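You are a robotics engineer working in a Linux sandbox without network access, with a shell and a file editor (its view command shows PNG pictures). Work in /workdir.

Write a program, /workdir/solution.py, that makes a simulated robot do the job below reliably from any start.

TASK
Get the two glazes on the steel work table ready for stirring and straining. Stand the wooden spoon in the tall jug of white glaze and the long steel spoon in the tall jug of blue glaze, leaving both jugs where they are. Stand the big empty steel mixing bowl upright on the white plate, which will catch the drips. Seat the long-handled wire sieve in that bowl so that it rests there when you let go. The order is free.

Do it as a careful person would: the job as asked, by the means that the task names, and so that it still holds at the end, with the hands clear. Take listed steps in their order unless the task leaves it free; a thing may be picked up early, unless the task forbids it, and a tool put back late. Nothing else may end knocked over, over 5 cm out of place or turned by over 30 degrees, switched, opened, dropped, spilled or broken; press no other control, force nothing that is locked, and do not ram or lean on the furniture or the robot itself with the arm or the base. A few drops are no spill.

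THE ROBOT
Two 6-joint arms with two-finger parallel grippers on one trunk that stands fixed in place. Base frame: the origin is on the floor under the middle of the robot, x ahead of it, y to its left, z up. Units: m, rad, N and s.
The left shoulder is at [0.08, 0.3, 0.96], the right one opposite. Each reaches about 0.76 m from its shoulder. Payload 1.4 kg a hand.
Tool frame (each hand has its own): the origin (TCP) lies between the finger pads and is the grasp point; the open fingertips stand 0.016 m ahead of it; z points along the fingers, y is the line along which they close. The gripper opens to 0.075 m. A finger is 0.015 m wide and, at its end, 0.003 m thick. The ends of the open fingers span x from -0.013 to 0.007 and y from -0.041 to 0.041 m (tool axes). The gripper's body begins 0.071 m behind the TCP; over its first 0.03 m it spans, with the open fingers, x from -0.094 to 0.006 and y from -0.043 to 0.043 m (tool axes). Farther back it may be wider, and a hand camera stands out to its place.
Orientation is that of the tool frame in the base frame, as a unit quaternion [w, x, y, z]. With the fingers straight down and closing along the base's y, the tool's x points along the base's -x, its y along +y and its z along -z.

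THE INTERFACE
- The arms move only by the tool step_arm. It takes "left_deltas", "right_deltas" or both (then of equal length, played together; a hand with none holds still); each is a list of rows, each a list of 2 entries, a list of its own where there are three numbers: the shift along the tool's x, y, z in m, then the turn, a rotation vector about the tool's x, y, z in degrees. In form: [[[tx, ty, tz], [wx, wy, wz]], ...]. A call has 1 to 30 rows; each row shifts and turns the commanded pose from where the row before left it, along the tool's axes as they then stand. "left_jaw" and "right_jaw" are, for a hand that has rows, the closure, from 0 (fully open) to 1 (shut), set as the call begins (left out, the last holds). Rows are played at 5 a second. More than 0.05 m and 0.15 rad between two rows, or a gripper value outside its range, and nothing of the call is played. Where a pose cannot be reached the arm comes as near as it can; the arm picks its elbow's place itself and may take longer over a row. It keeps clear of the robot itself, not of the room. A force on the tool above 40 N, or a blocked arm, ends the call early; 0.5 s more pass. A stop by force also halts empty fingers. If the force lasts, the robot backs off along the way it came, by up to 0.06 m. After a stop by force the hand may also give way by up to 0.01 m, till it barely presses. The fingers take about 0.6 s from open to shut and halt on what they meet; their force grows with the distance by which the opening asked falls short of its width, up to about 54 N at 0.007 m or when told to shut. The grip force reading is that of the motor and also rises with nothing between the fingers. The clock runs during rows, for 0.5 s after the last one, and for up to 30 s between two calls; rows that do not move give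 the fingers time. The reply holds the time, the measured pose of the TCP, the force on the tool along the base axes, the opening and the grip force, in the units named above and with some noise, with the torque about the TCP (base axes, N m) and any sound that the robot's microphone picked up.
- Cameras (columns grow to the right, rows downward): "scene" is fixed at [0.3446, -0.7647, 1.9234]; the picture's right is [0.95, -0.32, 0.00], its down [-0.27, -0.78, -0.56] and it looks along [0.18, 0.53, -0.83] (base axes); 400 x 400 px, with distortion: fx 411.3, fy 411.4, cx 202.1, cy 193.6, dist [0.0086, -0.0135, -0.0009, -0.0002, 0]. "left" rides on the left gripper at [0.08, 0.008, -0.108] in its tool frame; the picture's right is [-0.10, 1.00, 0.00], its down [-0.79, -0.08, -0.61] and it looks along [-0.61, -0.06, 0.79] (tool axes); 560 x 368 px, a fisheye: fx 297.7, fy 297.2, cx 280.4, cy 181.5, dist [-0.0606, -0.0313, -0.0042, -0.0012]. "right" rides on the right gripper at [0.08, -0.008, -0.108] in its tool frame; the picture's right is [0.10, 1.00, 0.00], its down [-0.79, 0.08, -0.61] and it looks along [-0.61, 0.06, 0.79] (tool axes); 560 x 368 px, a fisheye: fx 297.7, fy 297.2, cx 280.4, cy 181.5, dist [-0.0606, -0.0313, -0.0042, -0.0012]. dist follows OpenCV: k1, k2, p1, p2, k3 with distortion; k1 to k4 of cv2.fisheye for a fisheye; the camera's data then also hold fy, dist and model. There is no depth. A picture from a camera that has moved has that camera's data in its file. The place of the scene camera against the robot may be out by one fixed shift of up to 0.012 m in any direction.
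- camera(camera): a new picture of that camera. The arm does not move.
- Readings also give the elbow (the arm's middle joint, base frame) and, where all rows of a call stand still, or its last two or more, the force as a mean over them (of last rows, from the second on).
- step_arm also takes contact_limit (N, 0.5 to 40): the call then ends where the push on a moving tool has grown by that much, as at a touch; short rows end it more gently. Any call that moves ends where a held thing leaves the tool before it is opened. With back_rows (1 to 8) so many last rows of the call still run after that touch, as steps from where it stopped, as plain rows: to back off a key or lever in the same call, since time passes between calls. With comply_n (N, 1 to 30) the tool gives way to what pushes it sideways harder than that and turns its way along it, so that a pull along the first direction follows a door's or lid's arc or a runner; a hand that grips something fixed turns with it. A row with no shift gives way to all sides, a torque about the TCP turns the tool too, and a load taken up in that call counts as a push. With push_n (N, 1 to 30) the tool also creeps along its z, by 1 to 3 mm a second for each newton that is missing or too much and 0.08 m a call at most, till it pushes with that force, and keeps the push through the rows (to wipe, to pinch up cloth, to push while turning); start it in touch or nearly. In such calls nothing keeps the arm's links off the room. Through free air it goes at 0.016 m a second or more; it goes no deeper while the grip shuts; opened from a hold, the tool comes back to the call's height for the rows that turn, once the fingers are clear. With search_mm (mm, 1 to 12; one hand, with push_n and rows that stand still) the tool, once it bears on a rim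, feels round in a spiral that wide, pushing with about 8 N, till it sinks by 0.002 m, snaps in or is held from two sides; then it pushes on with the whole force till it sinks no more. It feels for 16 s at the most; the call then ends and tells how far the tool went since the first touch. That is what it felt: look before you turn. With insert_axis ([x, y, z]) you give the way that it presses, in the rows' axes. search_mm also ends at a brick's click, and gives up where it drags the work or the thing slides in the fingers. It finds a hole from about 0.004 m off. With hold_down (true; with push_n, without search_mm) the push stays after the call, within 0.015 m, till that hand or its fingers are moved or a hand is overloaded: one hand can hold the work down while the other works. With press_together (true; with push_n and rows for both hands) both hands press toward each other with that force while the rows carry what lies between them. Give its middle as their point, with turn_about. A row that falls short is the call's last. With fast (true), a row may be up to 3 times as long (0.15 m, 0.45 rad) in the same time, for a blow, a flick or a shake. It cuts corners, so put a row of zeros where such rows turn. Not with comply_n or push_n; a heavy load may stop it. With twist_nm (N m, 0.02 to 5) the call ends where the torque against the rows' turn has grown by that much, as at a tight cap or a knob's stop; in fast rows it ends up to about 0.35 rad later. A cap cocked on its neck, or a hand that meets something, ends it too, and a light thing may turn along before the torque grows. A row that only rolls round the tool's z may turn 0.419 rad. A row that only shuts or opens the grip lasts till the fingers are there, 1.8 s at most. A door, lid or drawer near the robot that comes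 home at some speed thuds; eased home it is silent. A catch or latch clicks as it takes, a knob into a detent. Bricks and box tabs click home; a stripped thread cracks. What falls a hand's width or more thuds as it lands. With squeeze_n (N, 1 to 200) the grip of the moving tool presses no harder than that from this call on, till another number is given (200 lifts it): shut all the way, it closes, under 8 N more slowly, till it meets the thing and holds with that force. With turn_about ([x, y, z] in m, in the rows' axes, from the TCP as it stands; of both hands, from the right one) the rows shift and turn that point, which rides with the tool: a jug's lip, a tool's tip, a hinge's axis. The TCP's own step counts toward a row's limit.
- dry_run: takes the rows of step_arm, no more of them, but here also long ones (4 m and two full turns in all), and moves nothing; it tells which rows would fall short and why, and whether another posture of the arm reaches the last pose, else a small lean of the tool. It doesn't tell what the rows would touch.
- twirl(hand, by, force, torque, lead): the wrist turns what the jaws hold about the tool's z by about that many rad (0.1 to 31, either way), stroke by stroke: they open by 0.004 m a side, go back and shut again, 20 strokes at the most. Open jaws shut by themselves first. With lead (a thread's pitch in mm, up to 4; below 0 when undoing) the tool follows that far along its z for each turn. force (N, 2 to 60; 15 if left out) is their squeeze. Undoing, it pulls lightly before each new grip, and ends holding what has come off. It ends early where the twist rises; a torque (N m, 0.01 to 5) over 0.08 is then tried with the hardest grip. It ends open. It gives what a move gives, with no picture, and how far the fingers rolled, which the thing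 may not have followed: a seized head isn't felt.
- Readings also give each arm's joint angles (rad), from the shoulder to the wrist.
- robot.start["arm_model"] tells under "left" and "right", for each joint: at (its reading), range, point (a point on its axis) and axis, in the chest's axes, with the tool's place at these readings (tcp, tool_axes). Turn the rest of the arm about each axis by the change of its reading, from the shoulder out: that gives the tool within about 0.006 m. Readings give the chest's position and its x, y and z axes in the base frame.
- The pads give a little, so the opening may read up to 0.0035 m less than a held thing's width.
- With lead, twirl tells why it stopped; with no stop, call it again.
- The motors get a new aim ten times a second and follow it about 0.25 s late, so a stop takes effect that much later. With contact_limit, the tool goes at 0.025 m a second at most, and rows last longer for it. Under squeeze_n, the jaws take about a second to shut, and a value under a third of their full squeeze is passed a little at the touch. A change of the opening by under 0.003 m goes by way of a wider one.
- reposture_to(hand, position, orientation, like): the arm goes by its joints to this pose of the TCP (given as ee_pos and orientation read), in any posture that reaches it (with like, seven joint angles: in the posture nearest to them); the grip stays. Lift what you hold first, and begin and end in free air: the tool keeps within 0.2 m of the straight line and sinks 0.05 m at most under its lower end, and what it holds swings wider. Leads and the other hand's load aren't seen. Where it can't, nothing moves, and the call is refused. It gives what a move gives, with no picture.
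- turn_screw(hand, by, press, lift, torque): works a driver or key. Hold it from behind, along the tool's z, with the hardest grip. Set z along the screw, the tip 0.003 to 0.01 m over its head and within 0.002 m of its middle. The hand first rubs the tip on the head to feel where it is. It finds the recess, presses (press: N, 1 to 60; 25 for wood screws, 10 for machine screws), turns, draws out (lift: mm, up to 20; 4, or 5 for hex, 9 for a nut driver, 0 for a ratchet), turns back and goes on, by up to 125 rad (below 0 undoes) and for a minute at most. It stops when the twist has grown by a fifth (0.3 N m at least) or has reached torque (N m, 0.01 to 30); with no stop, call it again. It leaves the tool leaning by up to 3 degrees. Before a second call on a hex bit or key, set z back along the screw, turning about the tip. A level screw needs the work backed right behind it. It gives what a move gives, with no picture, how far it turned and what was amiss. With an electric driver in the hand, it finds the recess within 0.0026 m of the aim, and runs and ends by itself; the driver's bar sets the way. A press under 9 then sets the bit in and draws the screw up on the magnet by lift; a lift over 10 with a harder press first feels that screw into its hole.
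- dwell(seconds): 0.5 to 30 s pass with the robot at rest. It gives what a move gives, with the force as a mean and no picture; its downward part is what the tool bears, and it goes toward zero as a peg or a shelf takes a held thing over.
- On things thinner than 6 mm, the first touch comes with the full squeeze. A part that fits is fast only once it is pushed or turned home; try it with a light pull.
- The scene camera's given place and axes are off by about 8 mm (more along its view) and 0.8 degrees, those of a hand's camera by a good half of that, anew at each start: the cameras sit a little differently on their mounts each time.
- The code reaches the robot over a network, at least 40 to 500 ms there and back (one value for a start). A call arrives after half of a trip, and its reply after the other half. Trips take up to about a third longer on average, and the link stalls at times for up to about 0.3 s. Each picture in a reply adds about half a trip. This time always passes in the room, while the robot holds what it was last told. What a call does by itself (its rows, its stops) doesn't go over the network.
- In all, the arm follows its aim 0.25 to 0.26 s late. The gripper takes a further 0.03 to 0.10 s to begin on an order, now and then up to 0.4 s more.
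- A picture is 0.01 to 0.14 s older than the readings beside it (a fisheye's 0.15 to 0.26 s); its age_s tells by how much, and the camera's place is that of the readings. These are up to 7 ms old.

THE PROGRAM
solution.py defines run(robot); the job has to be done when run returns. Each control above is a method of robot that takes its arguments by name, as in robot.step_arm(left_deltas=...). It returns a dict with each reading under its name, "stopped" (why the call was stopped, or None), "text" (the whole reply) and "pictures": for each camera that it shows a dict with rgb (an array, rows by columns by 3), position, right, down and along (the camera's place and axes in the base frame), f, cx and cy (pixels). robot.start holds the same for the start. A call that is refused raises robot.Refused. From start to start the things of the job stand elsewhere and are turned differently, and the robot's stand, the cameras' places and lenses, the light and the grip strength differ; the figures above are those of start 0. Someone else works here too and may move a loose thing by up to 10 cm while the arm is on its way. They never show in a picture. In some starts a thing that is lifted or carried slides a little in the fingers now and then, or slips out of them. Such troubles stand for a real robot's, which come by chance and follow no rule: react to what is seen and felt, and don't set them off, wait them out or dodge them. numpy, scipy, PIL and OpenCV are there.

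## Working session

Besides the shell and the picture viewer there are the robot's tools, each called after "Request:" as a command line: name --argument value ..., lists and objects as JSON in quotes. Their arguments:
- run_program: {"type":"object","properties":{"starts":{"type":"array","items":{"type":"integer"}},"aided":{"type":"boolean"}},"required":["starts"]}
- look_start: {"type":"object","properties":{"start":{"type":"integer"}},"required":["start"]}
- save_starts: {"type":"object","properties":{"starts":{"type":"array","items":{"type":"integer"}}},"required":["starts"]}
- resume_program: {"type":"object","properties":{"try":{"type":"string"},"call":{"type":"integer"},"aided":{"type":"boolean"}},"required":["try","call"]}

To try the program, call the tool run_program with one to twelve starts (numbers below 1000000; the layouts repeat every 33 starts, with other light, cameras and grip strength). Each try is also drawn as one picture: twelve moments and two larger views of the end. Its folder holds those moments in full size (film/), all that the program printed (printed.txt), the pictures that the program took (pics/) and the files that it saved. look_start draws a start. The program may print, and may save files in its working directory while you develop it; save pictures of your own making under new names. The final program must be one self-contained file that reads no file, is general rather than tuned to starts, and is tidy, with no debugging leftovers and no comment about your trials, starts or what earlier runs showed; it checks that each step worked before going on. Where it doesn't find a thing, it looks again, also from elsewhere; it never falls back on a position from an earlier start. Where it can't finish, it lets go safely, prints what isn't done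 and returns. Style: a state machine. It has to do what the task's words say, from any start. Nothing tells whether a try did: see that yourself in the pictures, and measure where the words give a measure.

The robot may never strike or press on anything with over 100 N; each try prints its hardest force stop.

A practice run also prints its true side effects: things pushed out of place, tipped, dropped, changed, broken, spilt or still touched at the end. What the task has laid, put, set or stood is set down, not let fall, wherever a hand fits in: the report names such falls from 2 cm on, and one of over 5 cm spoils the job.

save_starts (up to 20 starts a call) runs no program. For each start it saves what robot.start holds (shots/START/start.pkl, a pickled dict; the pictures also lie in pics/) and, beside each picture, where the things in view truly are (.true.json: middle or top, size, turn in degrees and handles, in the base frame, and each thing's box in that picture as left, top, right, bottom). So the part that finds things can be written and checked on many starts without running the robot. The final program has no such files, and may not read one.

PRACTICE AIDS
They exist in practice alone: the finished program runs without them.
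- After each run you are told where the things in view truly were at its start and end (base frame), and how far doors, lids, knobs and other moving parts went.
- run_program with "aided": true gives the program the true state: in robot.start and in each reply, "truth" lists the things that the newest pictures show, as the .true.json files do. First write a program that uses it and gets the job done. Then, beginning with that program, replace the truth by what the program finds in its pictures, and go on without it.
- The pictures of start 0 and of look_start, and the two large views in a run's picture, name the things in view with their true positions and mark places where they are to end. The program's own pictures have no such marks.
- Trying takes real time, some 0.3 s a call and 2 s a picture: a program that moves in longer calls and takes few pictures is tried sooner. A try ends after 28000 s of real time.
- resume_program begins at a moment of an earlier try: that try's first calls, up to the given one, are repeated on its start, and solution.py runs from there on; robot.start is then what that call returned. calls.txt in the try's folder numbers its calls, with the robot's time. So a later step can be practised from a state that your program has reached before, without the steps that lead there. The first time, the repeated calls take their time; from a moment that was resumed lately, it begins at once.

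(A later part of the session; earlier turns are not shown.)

```bash
cd /workdir/dev; ls; cmp ../solution.py bak24/solution.py && echo same; cat plan.py
```

```text
a.py
a1.py
a2.py
aid.py
arm.py
arm0.py
b.py
b_re.py
b_seat.py
b_stand.py
b_tg.py
ba.py
ba2.py
bak13
bak14
bak17
bak18
bak19
bak20
bak21
bak22
bak23
bak24
c.py
cal1.py
cal2.py
cam.py
common.py
core.py
cover.py
d.py
dbg.py
drop.py
dv.py
e.py
e1.py
e2.py
e3.py
e4.py
e5.py
ed.py
edge.py
eyes.py
f.py
f2.py
free0.pkl
free4.pkl
g.pkl
g.py
g2.py
g3.py
g4.py
h.py
h1.py
h2.py
h3.py
h4.py
h5.py
h6.py
i.py
j.py
job.py
k.py
kin.py
l.py
l2.sh
l3.sh
lg.sh
lib.py
lib0.py
lint.py
m.png
m0.png
m1.png
m2.png
m3.png
mk.sh
mkd.sh
mm.py
mont.py
only_sieve.py
outl.py
p1.py
p10.py
p11.py
p12.py
p13.py
p2.py
p3.py
p4.py
p5.py
p6.py
p7.py
p8.py
p9.py
plan.py
probe98.py
probe_dry.py
pv.py
q1.py
q2.py
q3.py
q4.py
q5.py
q6.py
q7.py
q8.py
r1.py
r2.py
resurvey.py
s1.py
same.py
shapes.py
t.py
t1.py
t10.py
t1011.py
t11.py
t12.py
t13.py
t2.py
t3.py
t3b.py
t4.py
t5.py
t6.py
t7.py
t8.py
t9.py
tidy.py
v1.py
v2.py
v3.py
v4.py
v5.py
v6.py
v7.py
v8.py
vis.py
vis0.py
w1.py
w10.py
w2.py
w3.py
w4.py
w5.py
w6.py
w7.py
w8.py
w9.py
same


# Planning


def handle_grasps(places, leans, tilts, backwards):
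    """Pinches from above on a handle along x. The hand leans toward +x; its camera looks from +x unless backwards."""
    return moved(places, 0, 0) @ turned(0, tilts) @ turned(1, leans) @ turned(2, 180 * backwards) @ turned(0, 180.0)


@dataclasses.dataclass
class Handling:
    """The ways to hold a thing and to set it down, each with its cost."""

    grasps: np.ndarray          # tool poses in the thing's frame
    grasp_costs: np.ndarray
    goals: np.ndarray           # the thing's frames once it is set down
    goal_costs: np.ndarray
    opening: float              # of the fingers, to take hold
    release: float              # of the fingers, to let go
    drop: float                 # the height from which it is lowered
    target: str = None          # what it is set on or in, unless that is the table
    elbow: float = 0.0          # the elbow's share in lowering it
    retreat: np.ndarray = None  # from where the hand comes, unless from above

    def hovering(self, arm, poses, height):
        """The postures so far before the hand gets to these poses to take hold: above them, or along the retreat."""
        if self.retreat is None:
            return arm.raised(arm.solve(poses)[0], height)
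        return arm.solve(shifted(poses, height * self.retreat))[0]

    def raised(self, arm, q, height):
        """The posture on the way down to q that has the thing this much higher."""
        return arm.raised(q, height, self.elbow)

    def placings(self, arm, grasp):
        """For each goal, the posture and its cost."""
        postures, leeway = arm.solve(self.goals @ grasp)
        over = self.raised(arm, postures, self.drop + 0.03)
        return postures, self.goal_costs + cramp(np.minimum(leeway, arm.leeway(over)))


def rim_grasps(rim, radius, depth, arounds, slants):
    """Pinches on a round rim, slanted about the line along which the fingers close."""
    around, slant, side = grid(arounds, slants, (-90.0, 90.0))
    return (rim @ turned(2, around) @ moved(radius, 0, 0) @ turned(1, 12.0) @ moved(0, 0, -depth)
            @ turned(2, side) @ turned(1, slant) @ turned(0, 180.0)), around, slant


def bowl_handling(room, loose):
    """Pinches on the rim. A goal short of the plate's middle is a last resort; the other arm then centres the bowl."""
    grasps, _, slant = rim_grasps(moved(0, 0, 0.125), 0.1245, 0.026, np.arange(0, 360, 10.0), np.arange(-15, 61, 7.5))
    tilts = np.arange(-12, 13, 4.0) if loose else (0.0,)
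    short, yaw, x, y = grid((0.0, 0.03, 0.06), np.arange(0, 360, 5.0), tilts, tilts)
    tilt = np.hypot(x, y)
    goals = (moved(0, -short, 0.005 + 0.001 * tilt + 0.3 * short) @ room.things[PLATE]
             @ turned(0, x) @ turned(1, y) @ turned(2, yaw))
    return Handling(grasps, (slant / 60) ** 2, goals, (tilt / 6) ** 2 + 300 * short, 0.05, 0.05, 0.11, PLATE)


def spoon_grasps(name, places, leans, backwards):
    """The steel handle is flat and sinks to the table at its end, so there both fingertips must be down."""
    tilts = (-25, -20, -15, -10, -6, -3, 0, 3, 6, 10, 15, 20, 25.0)
    place, lean, tilt, backwards = grid(places, leans, tilts, backwards)
    most = 15.0 if name == WOODEN else np.interp(place, (0.14, 0.16, 0.21, 0.23), (25, 15, 4, 2))
    grasps = handle_grasps(LENGTH[name] / 2 - place, lean, tilt, backwards)
    tips = apply(grasps, box_corners((-0.013, 0.007), (-0.02, 0.02), (0.016,)))
    grasps[:, 2, 3] += 0.0015 - tips[..., 2].min(1)
    return grasps[abs(tilt) <= most], ((lean / 40) ** 2 + 1.5 * (tilt / most) ** 2)[abs(tilt) <= most]


def spoon_handling(room, name, loose):
    places, best = {WOODEN: ((0.23, 0.24, 0.25, 0.26), 0.25), STEEL: ((0.21, 0.22, 0.23), 0.222)}[name]
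    grasps, costs = spoon_grasps(name, places, np.arange(-15, 31, 5.0), (0,))
    costs += ((LENGTH[name] / 2 - grasps[:, 0, 3] - best) / 0.018) ** 2
    around, lean, out, above = grid(np.arange(0, 360, 10.0), np.arange(-5, 21, 5.0), (-0.015, 0.0, 0.015),
                                    (0.0, 0.008, 0.016) if loose else (0.0,))
    goals = (room.things[TARGET[name]] @ turned(2, around) @ moved(out, 0, 0.009 + above) @ turned(1, 90 + lean)
             @ moved(-LENGTH[name] / 2, 0, -0.008))
    return Handling(grasps, costs, goals, ((lean - 12) / 20) ** 2 + 60 * above, 0.036, 0.036, 0.235, TARGET[name], 0.5)


def sieve_grasps():
    """Pinches on the rim, clear of handle and ear."""
    arounds = np.r_[-130:-39:10.0, 40:131:10.0]
    grasps, around, slant = rim_grasps(SIEVE_RIM, 0.085, 0.015, arounds, np.arange(-30, 61, 7.5))
    return grasps, (slant / 60) ** 2 + (around / 120) ** 2


def sieve_handling(room, loose):
    """The handle is best kept along the table, where a slip does least harm."""
    (grasps, grasp_costs), hand = sieve_grasps(), hand_balls(0.018)
    gaps = SHAPES[BOWL].distance(apply(SEAT @ grasps, hand[:, :3]).reshape(-1, 3), True).reshape(len(grasps), -1)
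    grasp_costs += crowding((gaps - hand[:, 3]).min(1)) / 2
    tilts = (-8.0, 0.0, 8.0) if loose else (0.0,)
    yaw, aside, pitch, roll = grid(np.arange(0, 360, 10.0), (-0.01, 0.0, 0.01), tilts, tilts)
    goals = (moved(*room.things[BOWL][:3, 3]) @ turned(2, yaw) @ moved(0, aside, 0.002 * np.maximum(pitch, 0)) @ SEAT
             @ SIEVE_RIM @ turned(0, roll) @ turned(1, pitch) @ np.linalg.inv(SIEVE_RIM))
    costs = 4 * np.cos(np.radians(yaw)) ** 2 + (pitch / 6) ** 2 + (roll / 6) ** 2
    return Handling(grasps, grasp_costs, goals, costs, 0.05, 0.018, 0.14, BOWL)


def handling(room, name, loose=False):
    """loose: with goals that allow for a thing that has shifted in the fingers."""
    if name in LENGTH:
        return spoon_handling(room, name, loose)
    return (bowl_handling if name == BOWL else sieve_handling)(room, loose)


def table_ways(frame, x, y, yaw):
    """Runs of frames that end level on the table, shifted and turned by so much from this one."""
    middle = frame[:3, 3] + SIEVE_RIM[2, 3] * frame[:3, 2]
    ends = moved(middle[0] + x, middle[1] + y, TABLE) @ turned(2, np.degrees(bearing(frame[:3, 1])) - 90 + yaw)
    return np.stack([blend(frame, end, np.linspace(0, 1, 9)) for end in ends], 1)


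def turning_handling(arm, room, name, way):
    """Ways to lay a spoon or the sieve afresh on the table, so that the arm can take it up as way needs."""
    shifts = np.arange(-0.12, 0.13, 0.04)
    now, balls = room.things[name], SHAPES[name].balls
    x, y, yaw = grid(shifts, shifts, np.arange(-105, 106, 15.0))
    sweep = table_ways(now, x, y, yaw)
    points = apply(sweep, balls[:, :3])
    gaps = room.clearance(points, balls[:, 3], skip=(name,)).min(-1)
    front = points[..., 0].min(-1)
    squeeze = np.maximum(np.minimum(gaps[0], 0.012) - gaps[1:].min(0), 0)
    free = (squeeze < 0.012) & (front[-1] >= np.minimum(front[0] - 0.005, room.front()))
    goals = sweep[-1, free]
    effort = crowding(gaps[-1, free] / 2) + (4 * np.hypot(x, y) + abs(yaw) / 300 + 400 * squeeze)[free]
    if name == SIEVE:
        (grasps, costs), effort = sieve_grasps(), effort + 2 * exposure(room, goals)
    else:
        grasps, costs = spoon_grasps(name, np.arange(0.11, 0.22, 0.025), np.arange(-30, 31, 10.0), (0, 1))
    ahead = way.grasp_costs + [best_placing(arm, room, name, way, grasp)[0] for grasp in way.grasps]
    few = np.argsort(ahead)[:30]
    poses = goals[:, None] @ way.grasps[few]
    best = np.argsort(effort + (ahead[few] + cramp(arm.solve(poses)[1] - 0.1)).min(1))[:60]
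    again = ahead[few] + picking_costs(arm, room, name, way, poses[best].reshape(-1, 4, 4), 0.1).reshape(-1, len(few))
    return Handling(grasps, costs, goals[best], effort[best] + again.min(1), way.opening, way.opening, 0.06,
                    retreat=0.6 * now[:3, 2] if overhangs(name, now) else None)


def exposure(room, frames):
    """The cost of leaving the sieve near the table's edge, or with its handle across the table."""
    return 4 * frames[:, 0, 0] ** 2 + 20 * np.maximum(room.front() + 0.12 - frames[:, 0, 3], 0)


def cramp(leeway):
    """The cost of a posture that is near the end of the arm's range."""
    return np.where(leeway > 0.045, (np.maximum(0.25 - leeway, 0) / 0.17) ** 2, np.inf)


def crowding(gap):
    """The cost of passing this near to something."""
    return np.where(gap > 0.002, (np.maximum(0.025 - gap, 0) / 0.012) ** 2, np.inf)


def held_balls(name, grasp):
    balls = SHAPES[name].balls
    return np.column_stack([apply(np.linalg.inv(grasp), balls[:, :3]), balls[:, 3]])


def best_placing(arm, room, name, way, grasp, like=None):
    """The cheapest way to set the thing down from this grasp: (cost, posture, goal). like: a posture to keep to."""
    (postures, costs), load = way.placings(arm, grasp), held_balls(name, grasp)
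    if like is not None:
        costs += 4 * ((postures - like) ** 2).sum(1)

    def tightness(q):
        points, radii = arm.balls(q, way.release, load)
        gaps = room.clearance(points, radii, skip=(name,), hollow=(way.target,))
        if name not in LENGTH:
            mine = slice(-4 - len(load), -4)
            gaps[:, mine] = room.clearance(points[:, mine], radii[mine], skip=(name, way.target, PLATE))
        return crowding(gaps.min(1))

    few, best = np.argsort(costs)[:120], (np.inf, None, None)
    least = costs[few] + tightness(postures[few])
    for bound, i in sorted(zip(least, few))[:20]:
        if bound >= best[0]:
            break
        descent = np.linspace(postures[i], way.raised(arm, postures[i], way.drop), int(way.drop / 0.025) + 2)
        cost = costs[i] + tightness(descent).max()
        if cost < best[0]:
            best = (cost, postures[i], way.goals[i])
    return best


def picking_costs(arm, room, name, way, poses, spare=0.0):
    """What it costs the open hand to come down to each of these poses."""
    postures, leeway = arm.solve(poses)
    over = way.hovering(arm, poses, HOVER)
    costs = cramp(np.minimum(leeway - spare, arm.leeway(over)))
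    usable = np.isfinite(costs)
    points, radii = arm.balls(np.linspace(postures[usable], over[usable], 4), way.opening)
    gaps = room.clearance(points, radii, skip=(name,)).min((0, 2))
    above = (points[0, :, :, 2] - radii - TABLE)[:, radii >= 0.005].min(1)
    costs[usable] += crowding(np.minimum(gaps, above + 0.01))
    return costs


def best_grasp(arm, room, name, way):
    """The cheapest grasp from which the thing can also be set down: (cost, grasp)."""
    own = SHAPES[name].distance(apply(way.grasps, HAND_BODY[:, :3]).reshape(-1, 3), True)
    costs = way.grasp_costs + crowding((own.reshape(-1, len(HAND_BODY)) - HAND_BODY[:, 3]).min(1) + 0.005)
    costs += picking_costs(arm, room, name, way, room.things[name] @ way.grasps)
    grasps, costs = way.grasps[np.isfinite(costs)], costs[np.isfinite(costs)]
    least, best = costs + way.placings(arm, grasps[:, None])[1].min(1, initial=np.inf), (np.inf, None)
    for i in np.argsort(least)[:60]:
        if least[i] >= best[0] - 0.1:
            break
        cost = costs[i] + best_placing(arm, room, name, way, grasps[i])[0]
        if cost < best[0]:
            best = (cost, grasps[i])
    return best


def low_way(arm, room, grasp, goal):
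    """Frames just above the table that take the sieve in from the edge and turn it toward the goal's heading."""
    now = room.things[SIEVE]
    turn = (np.degrees(bearing(goal[:3, 1]) - bearing(now[:3, 1])) + 180) % 360 - 180
    x, y, yaw = grid(np.arange(0, 0.15, 0.02), np.arange(-0.06, 0.07, 0.03), np.linspace(0, turn, 7))
    ways = shifted(table_ways(now, x, y, yaw), SKIM * UP)
    postures, leeway = arm.solve(ways @ grasp)
    postures = np.vstack([postures, np.linspace(postures[-1], arm.raised(postures[-1], HOVER), 5)])
    gaps = room.clearance(*arm.balls(postures, 0.01, held_balls(SIEVE, grasp)), skip=(SIEVE,)).min(-1)
    costs = (cramp(leeway.min(0) + 0.02) / 4 + crowding(gaps.min(0) + max(0.02 - gaps[0, 0], 0))
             + exposure(room, ways[-1]) + 2 * np.hypot(x, y))
    return ways[:, costs.argmin()] if np.isfinite(costs).any() else ways[:1, 0]


def route(arm, room, goal, skip=(), level=None):
    """Postures from the present one to the goal, round what is in the way. level: a tool direction to keep upright."""
    t = np.linspace(0, 1, 25)[:, None]
    line = arm.posture() * (1 - t) + goal * t
    bumps = np.hstack([np.sin(np.pi * t) ** 0.7, np.sin(2 * np.pi * t)])
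    rods = arm.other.rods()

    def paths(rows):
        return line + bumps @ rows.reshape(-1, 2, 6)

    def gaps(q):
        points, radii = arm.balls(q, arm.jaw)
        beside = rods.distance(points[..., ::4, :].reshape(-1, 3), False).reshape(*q.shape[:-1], -1) - radii[::4]
        above = points[..., 2] - radii - TABLE
        return np.minimum(np.minimum(room.clearance(points, radii, skip), above).min(-1), beside.min(-1))

    first, last = gaps(line[[0, -1]])
    widening = min(0.08 * np.linalg.norm(goal - line[0]), 0.1)
    wanted = np.minimum(0.04, np.minimum(first + widening * t, last + widening * (1 - t))[:, 0])

    def score(rows):
        q = paths(rows)
        cost = 3000 * (np.maximum(wanted - gaps(q), 0) ** 2 + np.maximum(0.07 - arm.leeway(q), 0) ** 2).sum(1)
        if level is not None:
            cost += 10 * np.maximum(0.9 - (arm.tool_at(q)[..., :3, :3] @ level)[..., 2], 0).mean(1)
        return -cost - 8 * (np.diff(q, axis=1) ** 2 * [3, 3, 2, 1, 1, 0.5]).sum((1, 2))

    def safe(q, margin):
        clear = (gaps(q) >= np.minimum(margin, wanted - 0.008)).all()
        return clear and arm.leeway(q[1:]).min() > min(0.02, arm.leeway(q[0]))

    def commands(q):
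        return (t * q + (1 - t) * arm.trimmed(q))[1:]

    if safe(line, 0.04):
        return commands(line)
    spread = [0.2, 0.25, 0.25, 0.3, 0.2, 0.2] + [0.15] * 6
    for lift, rounds in ((0.3, 8), (0.7, 16)):
        best = paths(maximise(score, -lift * np.eye(12)[1], spread, rounds, 72))[0]
        if safe(best, 0.015):
            return commands(best)
    raise Setback("no free way for the arm")
```

```bash
cd /workdir/dev; cat cover.py; cat shapes.py
```

```text
from dv import *
import sys,copy
def true_frame(n,t): return moved(t['centre'][0],t['centre'][1],TABLE)@turned(2,t['yaw'])@moved(OFF[n],0,0)
def setup(s):
    st,tr=load(s); j=Job.__new__(Job); j.arms=[Arm(Fake(st),h) for h in ('right','left')]; j.arms[0].other,j.arms[1].other=j.arms[::-1]
    j.room=Room(); j.tries=collections.Counter()
    w=np.array(tr['white glaze jug']['centre'])
    tr.setdefault('white plate',dict(centre=w+[0.033,0.361,0],yaw=90))
    for k,(n,_) in NAMES.items(): j.room.place(n,true_frame(n,tr[k]))
    j.room.bottles=[moved(*tr[k]['centre'][:2],TABLE) for k in tr if 'gel' in k]
    return j
def step(j,n):
    """one plan; returns kind"""
    j.name=n; j.tries[n]+=1
    try: arm,way,g=j.plan()
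    except Setback: return None
    c,q,goal=best_placing(arm,j.room,n,way,g)
    j.last=(arm,way,g,q)
    j.room.place(n,goal); return ('D' if way.target else 'T')+arm.hand[0]
def do(j,n):
    o=''
    for _ in range(5):
        k=step(j,n)
        if k is None: return o+'FAIL'
        o+=k
        if j.room.settled(n): return o
    return o+'LOOP'
def clone(j):
    k=copy.copy(j); k.room=copy.deepcopy(j.room); k.tries=collections.Counter(j.tries); return k
def valid(j,n,F):
    b=SHAPES[n].balls; P=apply(F,b[:,:3]); r=copy.copy(j.room); r.CLUTTER=-1
    edge=j.room.things[WHITE][0,3]-0.486+0.41
    return r.clearance(P,b[:,3],skip=(n,)).min()>0.003 and F[0,3]>edge+(0.02 if n in LENGTH else 0.06)
def displaced(j,n,dists=(0.06,0.1)):
    for d in dists:
        for a in range(0,360,45):
            F=moved(*(d*heading(np.radians(a))))@j.room.things[n]
            if valid(j,n,F): yield d,a,F
def test(j,n,tag):
    out=[]
    for d,a,F in displaced(j,n):
        k=clone(j); k.room.place(n,F); k.tries[n]+=1; out.append('%d@%d:%s'%(d*100,a,do(k,n)))
    print(tag,n,' '.join(out),flush=True)
if __name__=='__main__':
  names={'b':BOWL,'w':WOODEN,'s':STEEL,'v':SIEVE}; which=[names[c] for c in sys.argv[1]]
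  for s in map(int,sys.argv[2:]):
    j=setup(s)
    for n in TARGET:
        if n in which: test(j,n,s)
        k=step(j,n)
        if k and k[0]=='T':
            if n in which: test(j,n,'%d turned to %s %.0f'%(s,j.room.things[n][:2,3],np.degrees(bearing(j.room.things[n][:3,0]))))
            do(j,n)
        if n==which[-1]: break


# The things and the room


class Shape:
    """A round wall (radius, height pairs) and rods (end, end, radius), standing at the origin."""

    def __init__(self, wall=(), rods=()):
        self.wall, self.rods = np.reshape(wall, (-1, 2)), rods
        rings = [np.insert(ring(r, z, int(r / 0.006) + 1)[:, 0], 3, 0.0, 1) for r, z in wall]
        self.balls = np.vstack(rings + [balls_along(*rod) for rod in rods])
        self.radius = (np.linalg.norm(self.balls[:, :2], axis=1) + self.balls[:, 3]).max()
        self.top = (self.balls[:, 2] + self.balls[:, 3]).max()

    def distance(self, points, hollow):
        out = np.ones(len(points))
        if len(self.wall):
            beside = np.hypot(points[:, 0], points[:, 1]) - np.interp(points[:, 2], *self.wall.T[::-1])
            out = signed_corner(abs(beside) if hollow else beside, points[:, 2] - self.wall[-1, 1])
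        for a, b, radius in self.rods:
            way, offset = np.subtract(b, a), points - a
            along = np.clip(offset @ way / (way @ way), 0, 1)
            out = np.minimum(out, np.linalg.norm(offset - along[:, None] * way, axis=1) - radius)
        return out


def spoon_shape(length, width):
    end = length / 2
    head = [((end - 0.06, y, 0.01), (end - 0.025, y, 0.01), 0.01) for y in (0.01 - width / 2, width / 2 - 0.01)]
    return Shape(rods=[((0.006 - end, 0, 0.008), (end - 0.006, 0, 0.008), 0.006)] + head)


def jug_shape(radius):
    handle = [((-0.096, 0, 0.05), (-0.096, 0, 0.178), 0.01), ((-0.096, 0, 0.178), (-0.07, 0, 0.183), 0.008)]
    return Shape([(radius - 0.01, 0.0), (radius, 0.203)], handle + [((0.066, 0, 0.18), (0.076, 0, 0.198), 0.005)])


BOWL, PLATE, SIEVE = "mixing bowl", "plate", "sieve"
WOODEN, STEEL, WHITE, BLUE = "wooden spoon", "steel spoon", "white jug", "blue jug"
TARGET = {BOWL: PLATE, WOODEN: WHITE, STEEL: BLUE, SIEVE: BOWL}
LENGTH = {WOODEN: 0.299, STEEL: 0.268}
SHAPES = {
    BOWL: Shape([(0.058, 0.0), (0.097, 0.04), (0.117, 0.085), (0.127, 0.125)]),
    PLATE: Shape([(0.07, 0.0), (0.128, 0.026)]),
    SIEVE: Shape([(0.035, 0.0), (0.072, 0.035), (0.087, 0.085)],
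                 [((0.085, y, 0.072), (0.232, y, 0.056), 0.003) for y in (-0.011, 0.011)]
                 + [((-0.108, -0.012, 0.091), (-0.108, 0.012, 0.091), 0.004)]),
    WOODEN: spoon_shape(LENGTH[WOODEN], 0.048),
    STEEL: spoon_shape(LENGTH[STEEL], 0.057),
    WHITE: jug_shape(0.068),
    BLUE: jug_shape(0.065),
}
SIEVE_RIM = moved(0, 0, 0.079) @ turned(1, 5.7)
SEAT = moved(0.045, 0, 0.017) @ turned(1, -23.0)
BOTTLE = Shape([(0.021, 0.0), (0.021, 0.085), (0.014, 0.1), (0.014, 0.116)])


def hand_balls(opening):
    """Balls (x, y, z, radius) that make up the hand, in the tool frame."""
    finger = []
    for z in (0.014, 0.0, -0.015, -0.03, -0.045, -0.06):
        radius = 0.002 + 0.13 * (0.014 - z)
        y, back = opening / 2 + radius, -0.013 - 0.93 * (0.016 - z)
        finger.append(balls_along((0.007 - radius, y, z), (back + radius, y, z), radius, 0.025))
    finger = np.vstack(finger)
    corners = box_corners((-0.089, 0.001), (-0.038, 0.038), (-0.076,))[[0, 1, 3, 2, 0]]
    body = [balls_along(a, b, 0.005, 0.025)[1:] for a, b in chain(corners)]
    rear = np.insert(box_corners((-0.069, -0.019), (-0.02, 0.02), (-0.096,)), 3, 0.025, 1)
    wrist = balls_along((-0.044, 0, -0.13), (-0.044, 0, -0.19), 0.036, 0.04)
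    camera = [*balls_along((0.02, 0, -0.12), (0.06, 0, -0.12), 0.008, 0.025), (0.088, 0, -0.12, 0.023)]
    return np.vstack([finger, finger * [1, -1, 1, 1], *body, rear, wrist, camera])


HAND_BODY = hand_balls(OPEN)[hand_balls(OPEN)[:, 2] < -0.07]


class Room:
    """What is known to stand on the table, and how far points keep clear of it.

    Behind the jugs the table counts as cluttered up to the height CLUTTER, save where a known thing has stood.
    """

    CLUTTER = 0.15

    def __init__(self):
        self.things, self.doubtful, self.bottles, self.cleared = {}, set(), [], []

    def place(self, name, frame):
        self.things[name] = frame
        self.doubtful.discard(name)
        known = any(other == name and np.linalg.norm(at - frame[:2, 3]) < 0.03 for other, at in self.cleared)
        if frame[2, 2] > 0.99 and not known:
            self.cleared.append((name, frame[:2, 3]))

    def resting(self, name, frame):
        """The frame, raised if this is the bowl and it stands on the plate."""
        on_plate = name == BOWL and PLATE in self.things and np.linalg.norm((frame - self.things[PLATE])[:2, 3]) < 0.1
        return shifted(frame, 0.005 * on_plate * UP)

    def settled(self, name):
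        """Whether this thing was last seen where the task wants it."""
        if name in self.doubtful or name not in self.things or TARGET[name] not in self.things:
            return False
        frame, target = self.things[name], self.things[TARGET[name]]
        point, within = {BOWL: (0.0, 0.025), SIEVE: (0.06 * UP, 0.05)}.get(name, ((0.05, 0, 0), 0.065))
        off = apply(frame, np.zeros((1, 3)) + point)[0] - target[:3, 3]
        upright = frame[2, 0] < -0.7 if name in LENGTH else frame[2, 2] > (0.99 if name == BOWL else 0.8)
        return upright and np.linalg.norm(off[:2]) < within

    def front(self):
        """How near to the robot the table surely reaches."""
        return min((self.things[jug][0, 3] for jug in (WHITE, BLUE) if jug in self.things), default=0.0) - 0.04

    def clearance(self, points, radii, skip=(), hollow=()):
        """Points are (..., n, 3). Things farther than 0.06 m don't count."""
        flat, radii = points.reshape(-1, 3), np.broadcast_to(radii, points.shape[:-1]).ravel()
        out = np.full(len(flat), 0.06)
        solids = [(SHAPES[n], frame, n in hollow) for n, frame in self.things.items() if n not in skip]
        for shape, frame, empty in solids + [(BOTTLE, frame, False) for frame in self.bottles]:
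            balls, near = apply(frame, shape.balls[:, :3]), np.arange(len(flat))
            for axis in (2, 1, 0):
                low, high = balls[:, axis].min(), balls[:, axis].max()
                near = near[abs(flat[near, axis] - (low + high) / 2) < (high - low) / 2 + 0.07 + radii[near]]
            local = (flat[near] - frame[:3, 3]) @ frame[:3, :3]
            out[near] = np.minimum(out[near], shape.distance(local, empty) - radii[near])
        low = flat[:, 2] - radii - TABLE
        near = np.flatnonzero(low < self.CLUTTER + 0.06)
        back = max([self.things[jug][0, 3] + 0.12 for jug in (WHITE, BLUE) if jug in self.things], default=0.0)
        spots = [SHAPES[name].radius + 0.025 - np.linalg.norm(flat[near, :2] - at, axis=1) for name, at in self.cleared]
        free = np.max([back - flat[near, 0], *spots], axis=0)
        out[near] = np.minimum(out[near], signed_corner(free - radii[near] + 0.02, low[near] - self.CLUTTER))
        return out.reshape(points.shape[:-1])
```

```bash
cd /workdir/dev; cat job.py
```

```text
# The job


class State(enum.Enum):
    SURVEY = enum.auto()    # look over the table, calibrate the cameras and find the things
    CHOOSE = enum.auto()    # pick the next thing that is not yet in its place
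    LOCATE = enum.auto()    # look again for whatever is in doubt
    APPROACH = enum.auto()  # plan the grasp and bring the hand over it
    AIM = enum.auto()       # check from near by that the thing is still there
    GRASP = enum.auto()     # go down, shut the fingers and check their opening
    TURN = enum.auto()      # lay an awkward thing afresh on the table
    CARRY = enum.auto()     # lift it and take it to above its target
    ALIGN = enum.auto()     # check how it sits in the hand, and that the target is still there
    PLACE = enum.auto()     # lower it, let go and draw back
    VERIFY = enum.auto()    # check that it is in its place
    RECOVER = enum.auto()   # after a setback: put back what is held and free the hand
    REVIEW = enum.auto()    # check once more that everything is in its place
    FINISH = enum.auto()    # take both hands clear
    END = enum.auto()


# The openings that show a thing to be in the fingers.
HELD = {BOWL: (0.003, 0.025), WOODEN: (0.006, 0.02), STEEL: (0.0007, 0.02), SIEVE: (0.001, 0.025)}
# The cost of a grasp above which turning the thing first is considered.
AWKWARD = {BOWL: np.inf, WOODEN: 2.5, STEEL: 2.5, SIEVE: 10.0}
# The azimuths (degrees) from which each arm looks over the table.
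SWEEP = {"right": (-55, -30, -5, 20, 45), "left": (50, 25, 0, -28)}
MOST_TRIES = 8


class Job:
    """The state machine. Each state is a method that returns the next state or raises Setback."""

    def __init__(self, robot):
        self.robot, self.arms, self.room = robot, [Arm(robot, "right"), Arm(robot, "left")], Room()
        self.arms[0].other, self.arms[1].other = self.arms[::-1]
        self.eyes = Eyes(robot, self.arms, self.room)
        self.tries, self.queried, self.reviewed = collections.Counter(), {}, False
        self.arm, self.name, self.way, self.grasp, self.placing = self.arms[0], None, None, None, None
        self.trail = []

    def run(self):
        state = State.SURVEY
        while state is not State.END:
            try:
                state = getattr(self, "on_" + state.name.lower())()
            except (Setback, self.robot.Refused) as why:
                print(f"{state.name}: {why}")
                state = {State.FINISH: State.END, State.RECOVER: State.CHOOSE}.get(state, State.RECOVER)
        for name, target in TARGET.items():
            if not self.room.settled(name):
                print(f"Not done: the {name} is not seen {'on' if target == PLATE else 'in'} the {target}.")

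    def on_survey(self):
        for arm in self.arms:
            up = arm.solve(shifted(arm.home, UP * max(0.0, 1.0 - arm.home[2, 3])))[0]
            aside = arm.inverse(arm.aim(45 * np.sign(arm.base[1]), 0.26, 1.2, 50, 0, 0))[0]
            self.move(arm, [up, arm.raised(up, 0.1), aside], opening=NARROW)
        views = []
        for arm in self.arms:
            own = self.sweep(arm, SWEEP[arm.hand])
            arm.calibrate(own)
            views += own
        missing = [name for name in SURE if not self.eyes.search(name, views)]
        views.append(self.eyes.align())
        for name in missing:
            self.eyes.search(name, views)
        self.eyes.search_bottles(views)
        return State.CHOOSE

    def on_choose(self):
        left = [name for name in TARGET if not self.room.settled(name) and self.tries[name] < MOST_TRIES
                and (name != SIEVE or self.room.settled(BOWL))]
        if not left:
            return State.FINISH if self.reviewed else State.REVIEW
        self.name = min(left, key=lambda name: self.tries[name] // (MOST_TRIES // 2))
        self.tries[self.name] += 1
        return State.LOCATE

    def on_locate(self):
        for name in (BLUE, WHITE, TARGET[self.name], self.name):
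            if name not in self.room.things or name in self.room.doubtful:
                self.find(name)
        if self.room.settled(self.name) or (self.name == SIEVE and not self.room.settled(BOWL)):
            return State.CHOOSE
        return State.APPROACH

    def on_approach(self):
        self.arm, self.way, self.grasp = self.plan()
        self.go(self.arm, self.picking(HOVER), self.way.opening)
        return State.AIM

    def on_aim(self):
        arm, name = self.arm, self.name
        for height in (HOVER, HOVER / 2):
            self.move(arm, [arm.trimmed(self.picking(height))], 0.015)
            arm.settle(self.picking(height), 0.004)
            view = self.eyes.look(arm)
            self.room.place(name, self.confirm(name, [view, self.eyes.look()]))
        if name == SIEVE:
            self.room.place(name, self.eyes.sighted(name, view, self.grasp))
        return State.GRASP

    def on_grasp(self):
        arm, name = self.arm, self.name
        arm.settle(self.picking(HOVER / 2))
        self.move(arm, [arm.trimmed(self.picking(0.02))], 0.015)
        arm.follow([arm.trimmed(self.picking(-0.012 * (name in LENGTH)))], 0.006)
        arm.grip(0.0)
        if not HELD[name][0] < arm.reading("opening") < HELD[name][1]:
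            raise Setback(f"the fingers have not shut on the {name}")
        return State.CARRY if self.way.target else State.TURN

    def on_turn(self):
        arm, name, room = self.arm, self.name, self.room
        goal = best_placing(arm, room, name, self.way, self.grasp)[2]
        if goal is None:
            raise Setback(f"no room to turn the {name}")
        path = arm.solve(blend(room.things[name], goal, np.linspace(0, 1, 7)) @ self.grasp)[0]
        stop = arm.follow([*arm.raised(path, 0.018 if name in LENGTH else 0.03), path[-1]], 0.012)
        room.place(name, arm.tool() @ np.linalg.inv(self.grasp) if stop else goal)
        room.doubtful.add(name)
        self.let_go(0.08, self.way.release)
        return State.CHOOSE

    def on_carry(self):
        arm, name = self.arm, self.name
        self.trail, self.placing = [self.picking()], None
        self.room.doubtful.add(name)
        if name == SIEVE:
            self.draw_in()
        self.carry([arm.raised(arm.aimed(), HOVER)], 0.012)
        self.bring_over()
        return State.ALIGN

    def on_align(self):
        arm, name = self.arm, self.name
        for _ in range(3):
            views = self.regard_load()
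            load = apply(arm.tool(), held_balls(name, self.grasp)[:, :3])
            self.confirm(TARGET[name], [view.without([load]) for view in views])
            if self.bring_over() < 0.1:
                break
        return State.PLACE

    def on_place(self):
        arm, name, q = self.arm, self.name, self.placing
        arm.settle(self.way.raised(arm, q, self.way.drop), 0.004)
        self.carry([arm.trimmed(self.way.raised(arm, q, 0.035))], 0.02)
        self.room.place(name, arm.tool_at(q) @ np.linalg.inv(self.grasp))
        if not arm.follow([arm.trimmed(q)], 0.006) and name != SIEVE:
            arm.follow([arm.raised(q, -0.008)], 0.006)
        self.let_go(0.14, self.way.release)
        return State.VERIFY

    def on_verify(self):
        self.room.doubtful.add(self.name)
        self.eyes.check(self.name, self.look_at(TARGET[self.name], (-15, 15)))
        return State.CHOOSE

    def on_recover(self):
        arm = self.arm
        if self.trail and arm.reading("opening") > HELD[self.name][0]:
            self.put_back()
        if self.name in self.room.things:
            self.room.doubtful.add(self.name)
        self.let_go(max(TABLE + 0.25 - arm.tool()[2, 3], 0.01) / 2, self.way.opening if self.way else NARROW)
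        return State.CHOOSE

    def on_review(self):
        self.reviewed = True
        for pair in ((WOODEN, STEEL), (BOWL, SIEVE)):
            settled = [name for name in pair if self.room.settled(name)]
            views = self.look_at(TARGET[settled[0]], (-15, 15)) if settled else []
            for name in settled:
                self.eyes.check(name, views)
        return State.CHOOSE

    def on_finish(self):
        for arm in self.arms:
            self.go(arm, arm.parked)
        return State.END

    def plan(self):
        """The arm, the handling and the grasp for the present thing; it is turned first where that is easier."""
        room, name = self.room, self.name
        for arm in self.by_nearness(name):
            way = handling(room, name)
            cost, grasp = (np.inf, None) if overhangs(name, room.things[name]) else best_grasp(arm, room, name, way)
            if cost > AWKWARD[name]:
                turning = turning_handling(arm, room, name, way)
                turning_cost, turning_grasp = best_grasp(arm, room, name, turning)
                if turning_cost + self.tries[name] < cost:
                    way, grasp = turning, turning_grasp
            if grasp is not None:
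                return arm, way, grasp
        raise Setback(f"no way to take hold of the {name}")

    def confirm(self, name, views):
        """The thing's frame. Where it seems to have been moved it is sought anew, but only once for each place."""
        last, frame = self.room.things[name], self.eyes.recheck(name, views, name == self.name)
        if frame is None and np.linalg.norm(last[:3, 3] - self.queried.get(name, np.inf)) > 0.012:
            self.queried[name] = last[:3, 3]
            self.room.doubtful.add(name)
            raise Setback(f"the {name} is not where it was")
        return last if frame is None else frame

    def picking(self, height=0.0):
        """The posture for the planned grasp, or this far short of it."""
        return self.way.hovering(self.arm, self.room.things[self.name] @ self.grasp, height)

    def draw_in(self):
        """Takes the sieve to where it can't roll off the table before it goes any higher."""
        arm, room = self.arm, self.room
        frames = low_way(arm, room, self.grasp, best_placing(arm, room, SIEVE, self.way, self.grasp)[2])
        self.carry(arm.trimmed(arm.solve(frames @ self.grasp)[0]), 0.012)
        room.things[SIEVE] = shifted(frames[-1], -SKIM * UP)
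        self.trail = [self.picking(), arm.aimed()]
        self.regard_load()

    def regard_load(self):
        """Finds how the thing sits in the hand now. Returns the views."""
        views = self.eyes.watch() + ([] if self.name == BOWL else [self.eyes.look(self.arm)])
        grasp = self.eyes.held(self.arm, self.name, self.grasp, views)
        if grasp is None:
            raise Setback(f"the {self.name} is not seen in the hand")
        self.grasp = grasp
        return views

    def bring_over(self):
        """Carries the thing to above its target. Returns by how much the plan for setting it down has changed."""
        arm, name, before = self.arm, self.name, self.placing
        self.placing = best_placing(arm, self.room, name, handling(self.room, name, True), self.grasp, before)[1]
        if self.placing is None:
            raise Setback(f"no way to set the {name} down as it is held")
        change = np.inf if before is None else abs(self.placing - before).max()
        if change >= 0.1:
            arm.load = held_balls(name, self.grasp)
            arm.load[:, 3] += 0.12 * np.linalg.norm(arm.load[:, :3], axis=1)
            level = None if name in LENGTH else self.grasp[2, :3]
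            over = self.way.raised(arm, self.placing, self.way.drop + 0.03)
            self.carry(route(arm, self.room, over, (name,), level), 0.03)
        return change

    def carry(self, postures, step):
        """Moves the held thing, notes the way back and checks that it is still held."""
        self.trail += list(postures)
        self.move(self.arm, postures, step)
        if self.arm.reading("opening") < HELD[self.name][0]:
            raise Setback(f"the {self.name} has slipped out")

    def put_back(self):
        """Takes the held thing back the way it came, going on after a stop, and lowers it to where it lay."""
        arm, (start, *way) = self.arm, self.trail
        if self.name == SIEVE and arm.leeway(self.picking()) > 0.03:
            start = self.picking()
        for _ in range(5):
            nearest = np.linalg.norm(way - arm.posture(), axis=1).argmin()
            if not arm.follow(way[nearest::-1], 0.025):
                break
        arm.follow([start], 0.01)

    def let_go(self, rise, opening):
        arm = self.arm
        arm.load, self.trail = np.zeros((0, 4)), []
        arm.grip(opening)
        arm.follow([arm.raised(arm.posture(), rise)], 0.015)

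    def find(self, name):
        """Looks for the thing where it was last, then round that place, then over the whole table."""
        room, target = self.room, self.room.things.get(TARGET.get(name))
        rounds = [((-12, 12), 0.16), ((-35, -18, 0, 18, 35), 0.35)] if name in room.things else []
        for offsets, within in rounds + [(None, np.inf)]:
            views = self.look_at(name, offsets)
            if self.eyes.search(name, views, within):
                return
            if target is not None and (offsets is None or np.linalg.norm((room.things[name] - target)[:2, 3]) < 0.15):
                self.eyes.check(name, views)
                if room.settled(name):
                    return
        room.things.pop(name, None)
        self.tries[self.name] += 2
        raise Setback(f"the {name} is nowhere to be seen")

    def look_at(self, name, offsets):
        """Views of a thing's place from these azimuths beside it; without offsets, of the whole table."""
        if offsets is None:
            views = [view for arm in self.arms for view in self.sweep(arm, np.add(SWEEP[arm.hand], 8))]
        else:
            arm = self.by_nearness(name)[0]
            views = self.sweep(arm, np.degrees(bearing(self.room.things[name][:3, 3] - arm.base)) + offsets)
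        return views + self.eyes.watch()

    def sweep(self, arm, azimuths):
        """Views from above, with the camera on either side of the hand, and from the front. The arm ends parked."""
        poses = [arm.aim(azimuth, 0.41, 1.28, 62, -18, -110) for azimuth in azimuths]
        poses += [arm.aim(azimuth, 0.27, 1.23, 50, 0, 0) for azimuth in (azimuths[-1], azimuths[0])]
        poses += [arm.aim(azimuth, 0.41, 1.28, 62, 18, 110) for azimuth in azimuths]
        views = []
        for frame in poses:
            self.go(arm, arm.inverse(frame)[0], NARROW)
            views.append(self.eyes.look(arm))
        self.go(arm, arm.parked)
        return views

    def by_nearness(self, name):
        return sorted(self.arms, key=lambda arm: np.linalg.norm(self.room.things[name][:3, 3] - arm.base))

    def go(self, arm, posture, opening=None):
        """Takes an empty hand to the posture, with the other arm out of the way."""
        if not arm.other.is_parked():
            self.move(arm.other, route(arm.other, self.room, arm.other.parked))
        self.arm = arm
        self.move(arm, route(arm, self.room, posture), opening=opening)

    def move(self, arm, postures, step=0.04, **options):
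        stop = arm.follow(postures, step, **options)
        if stop:
            raise Setback(stop)


def run(robot):
    Job(robot).run()
```

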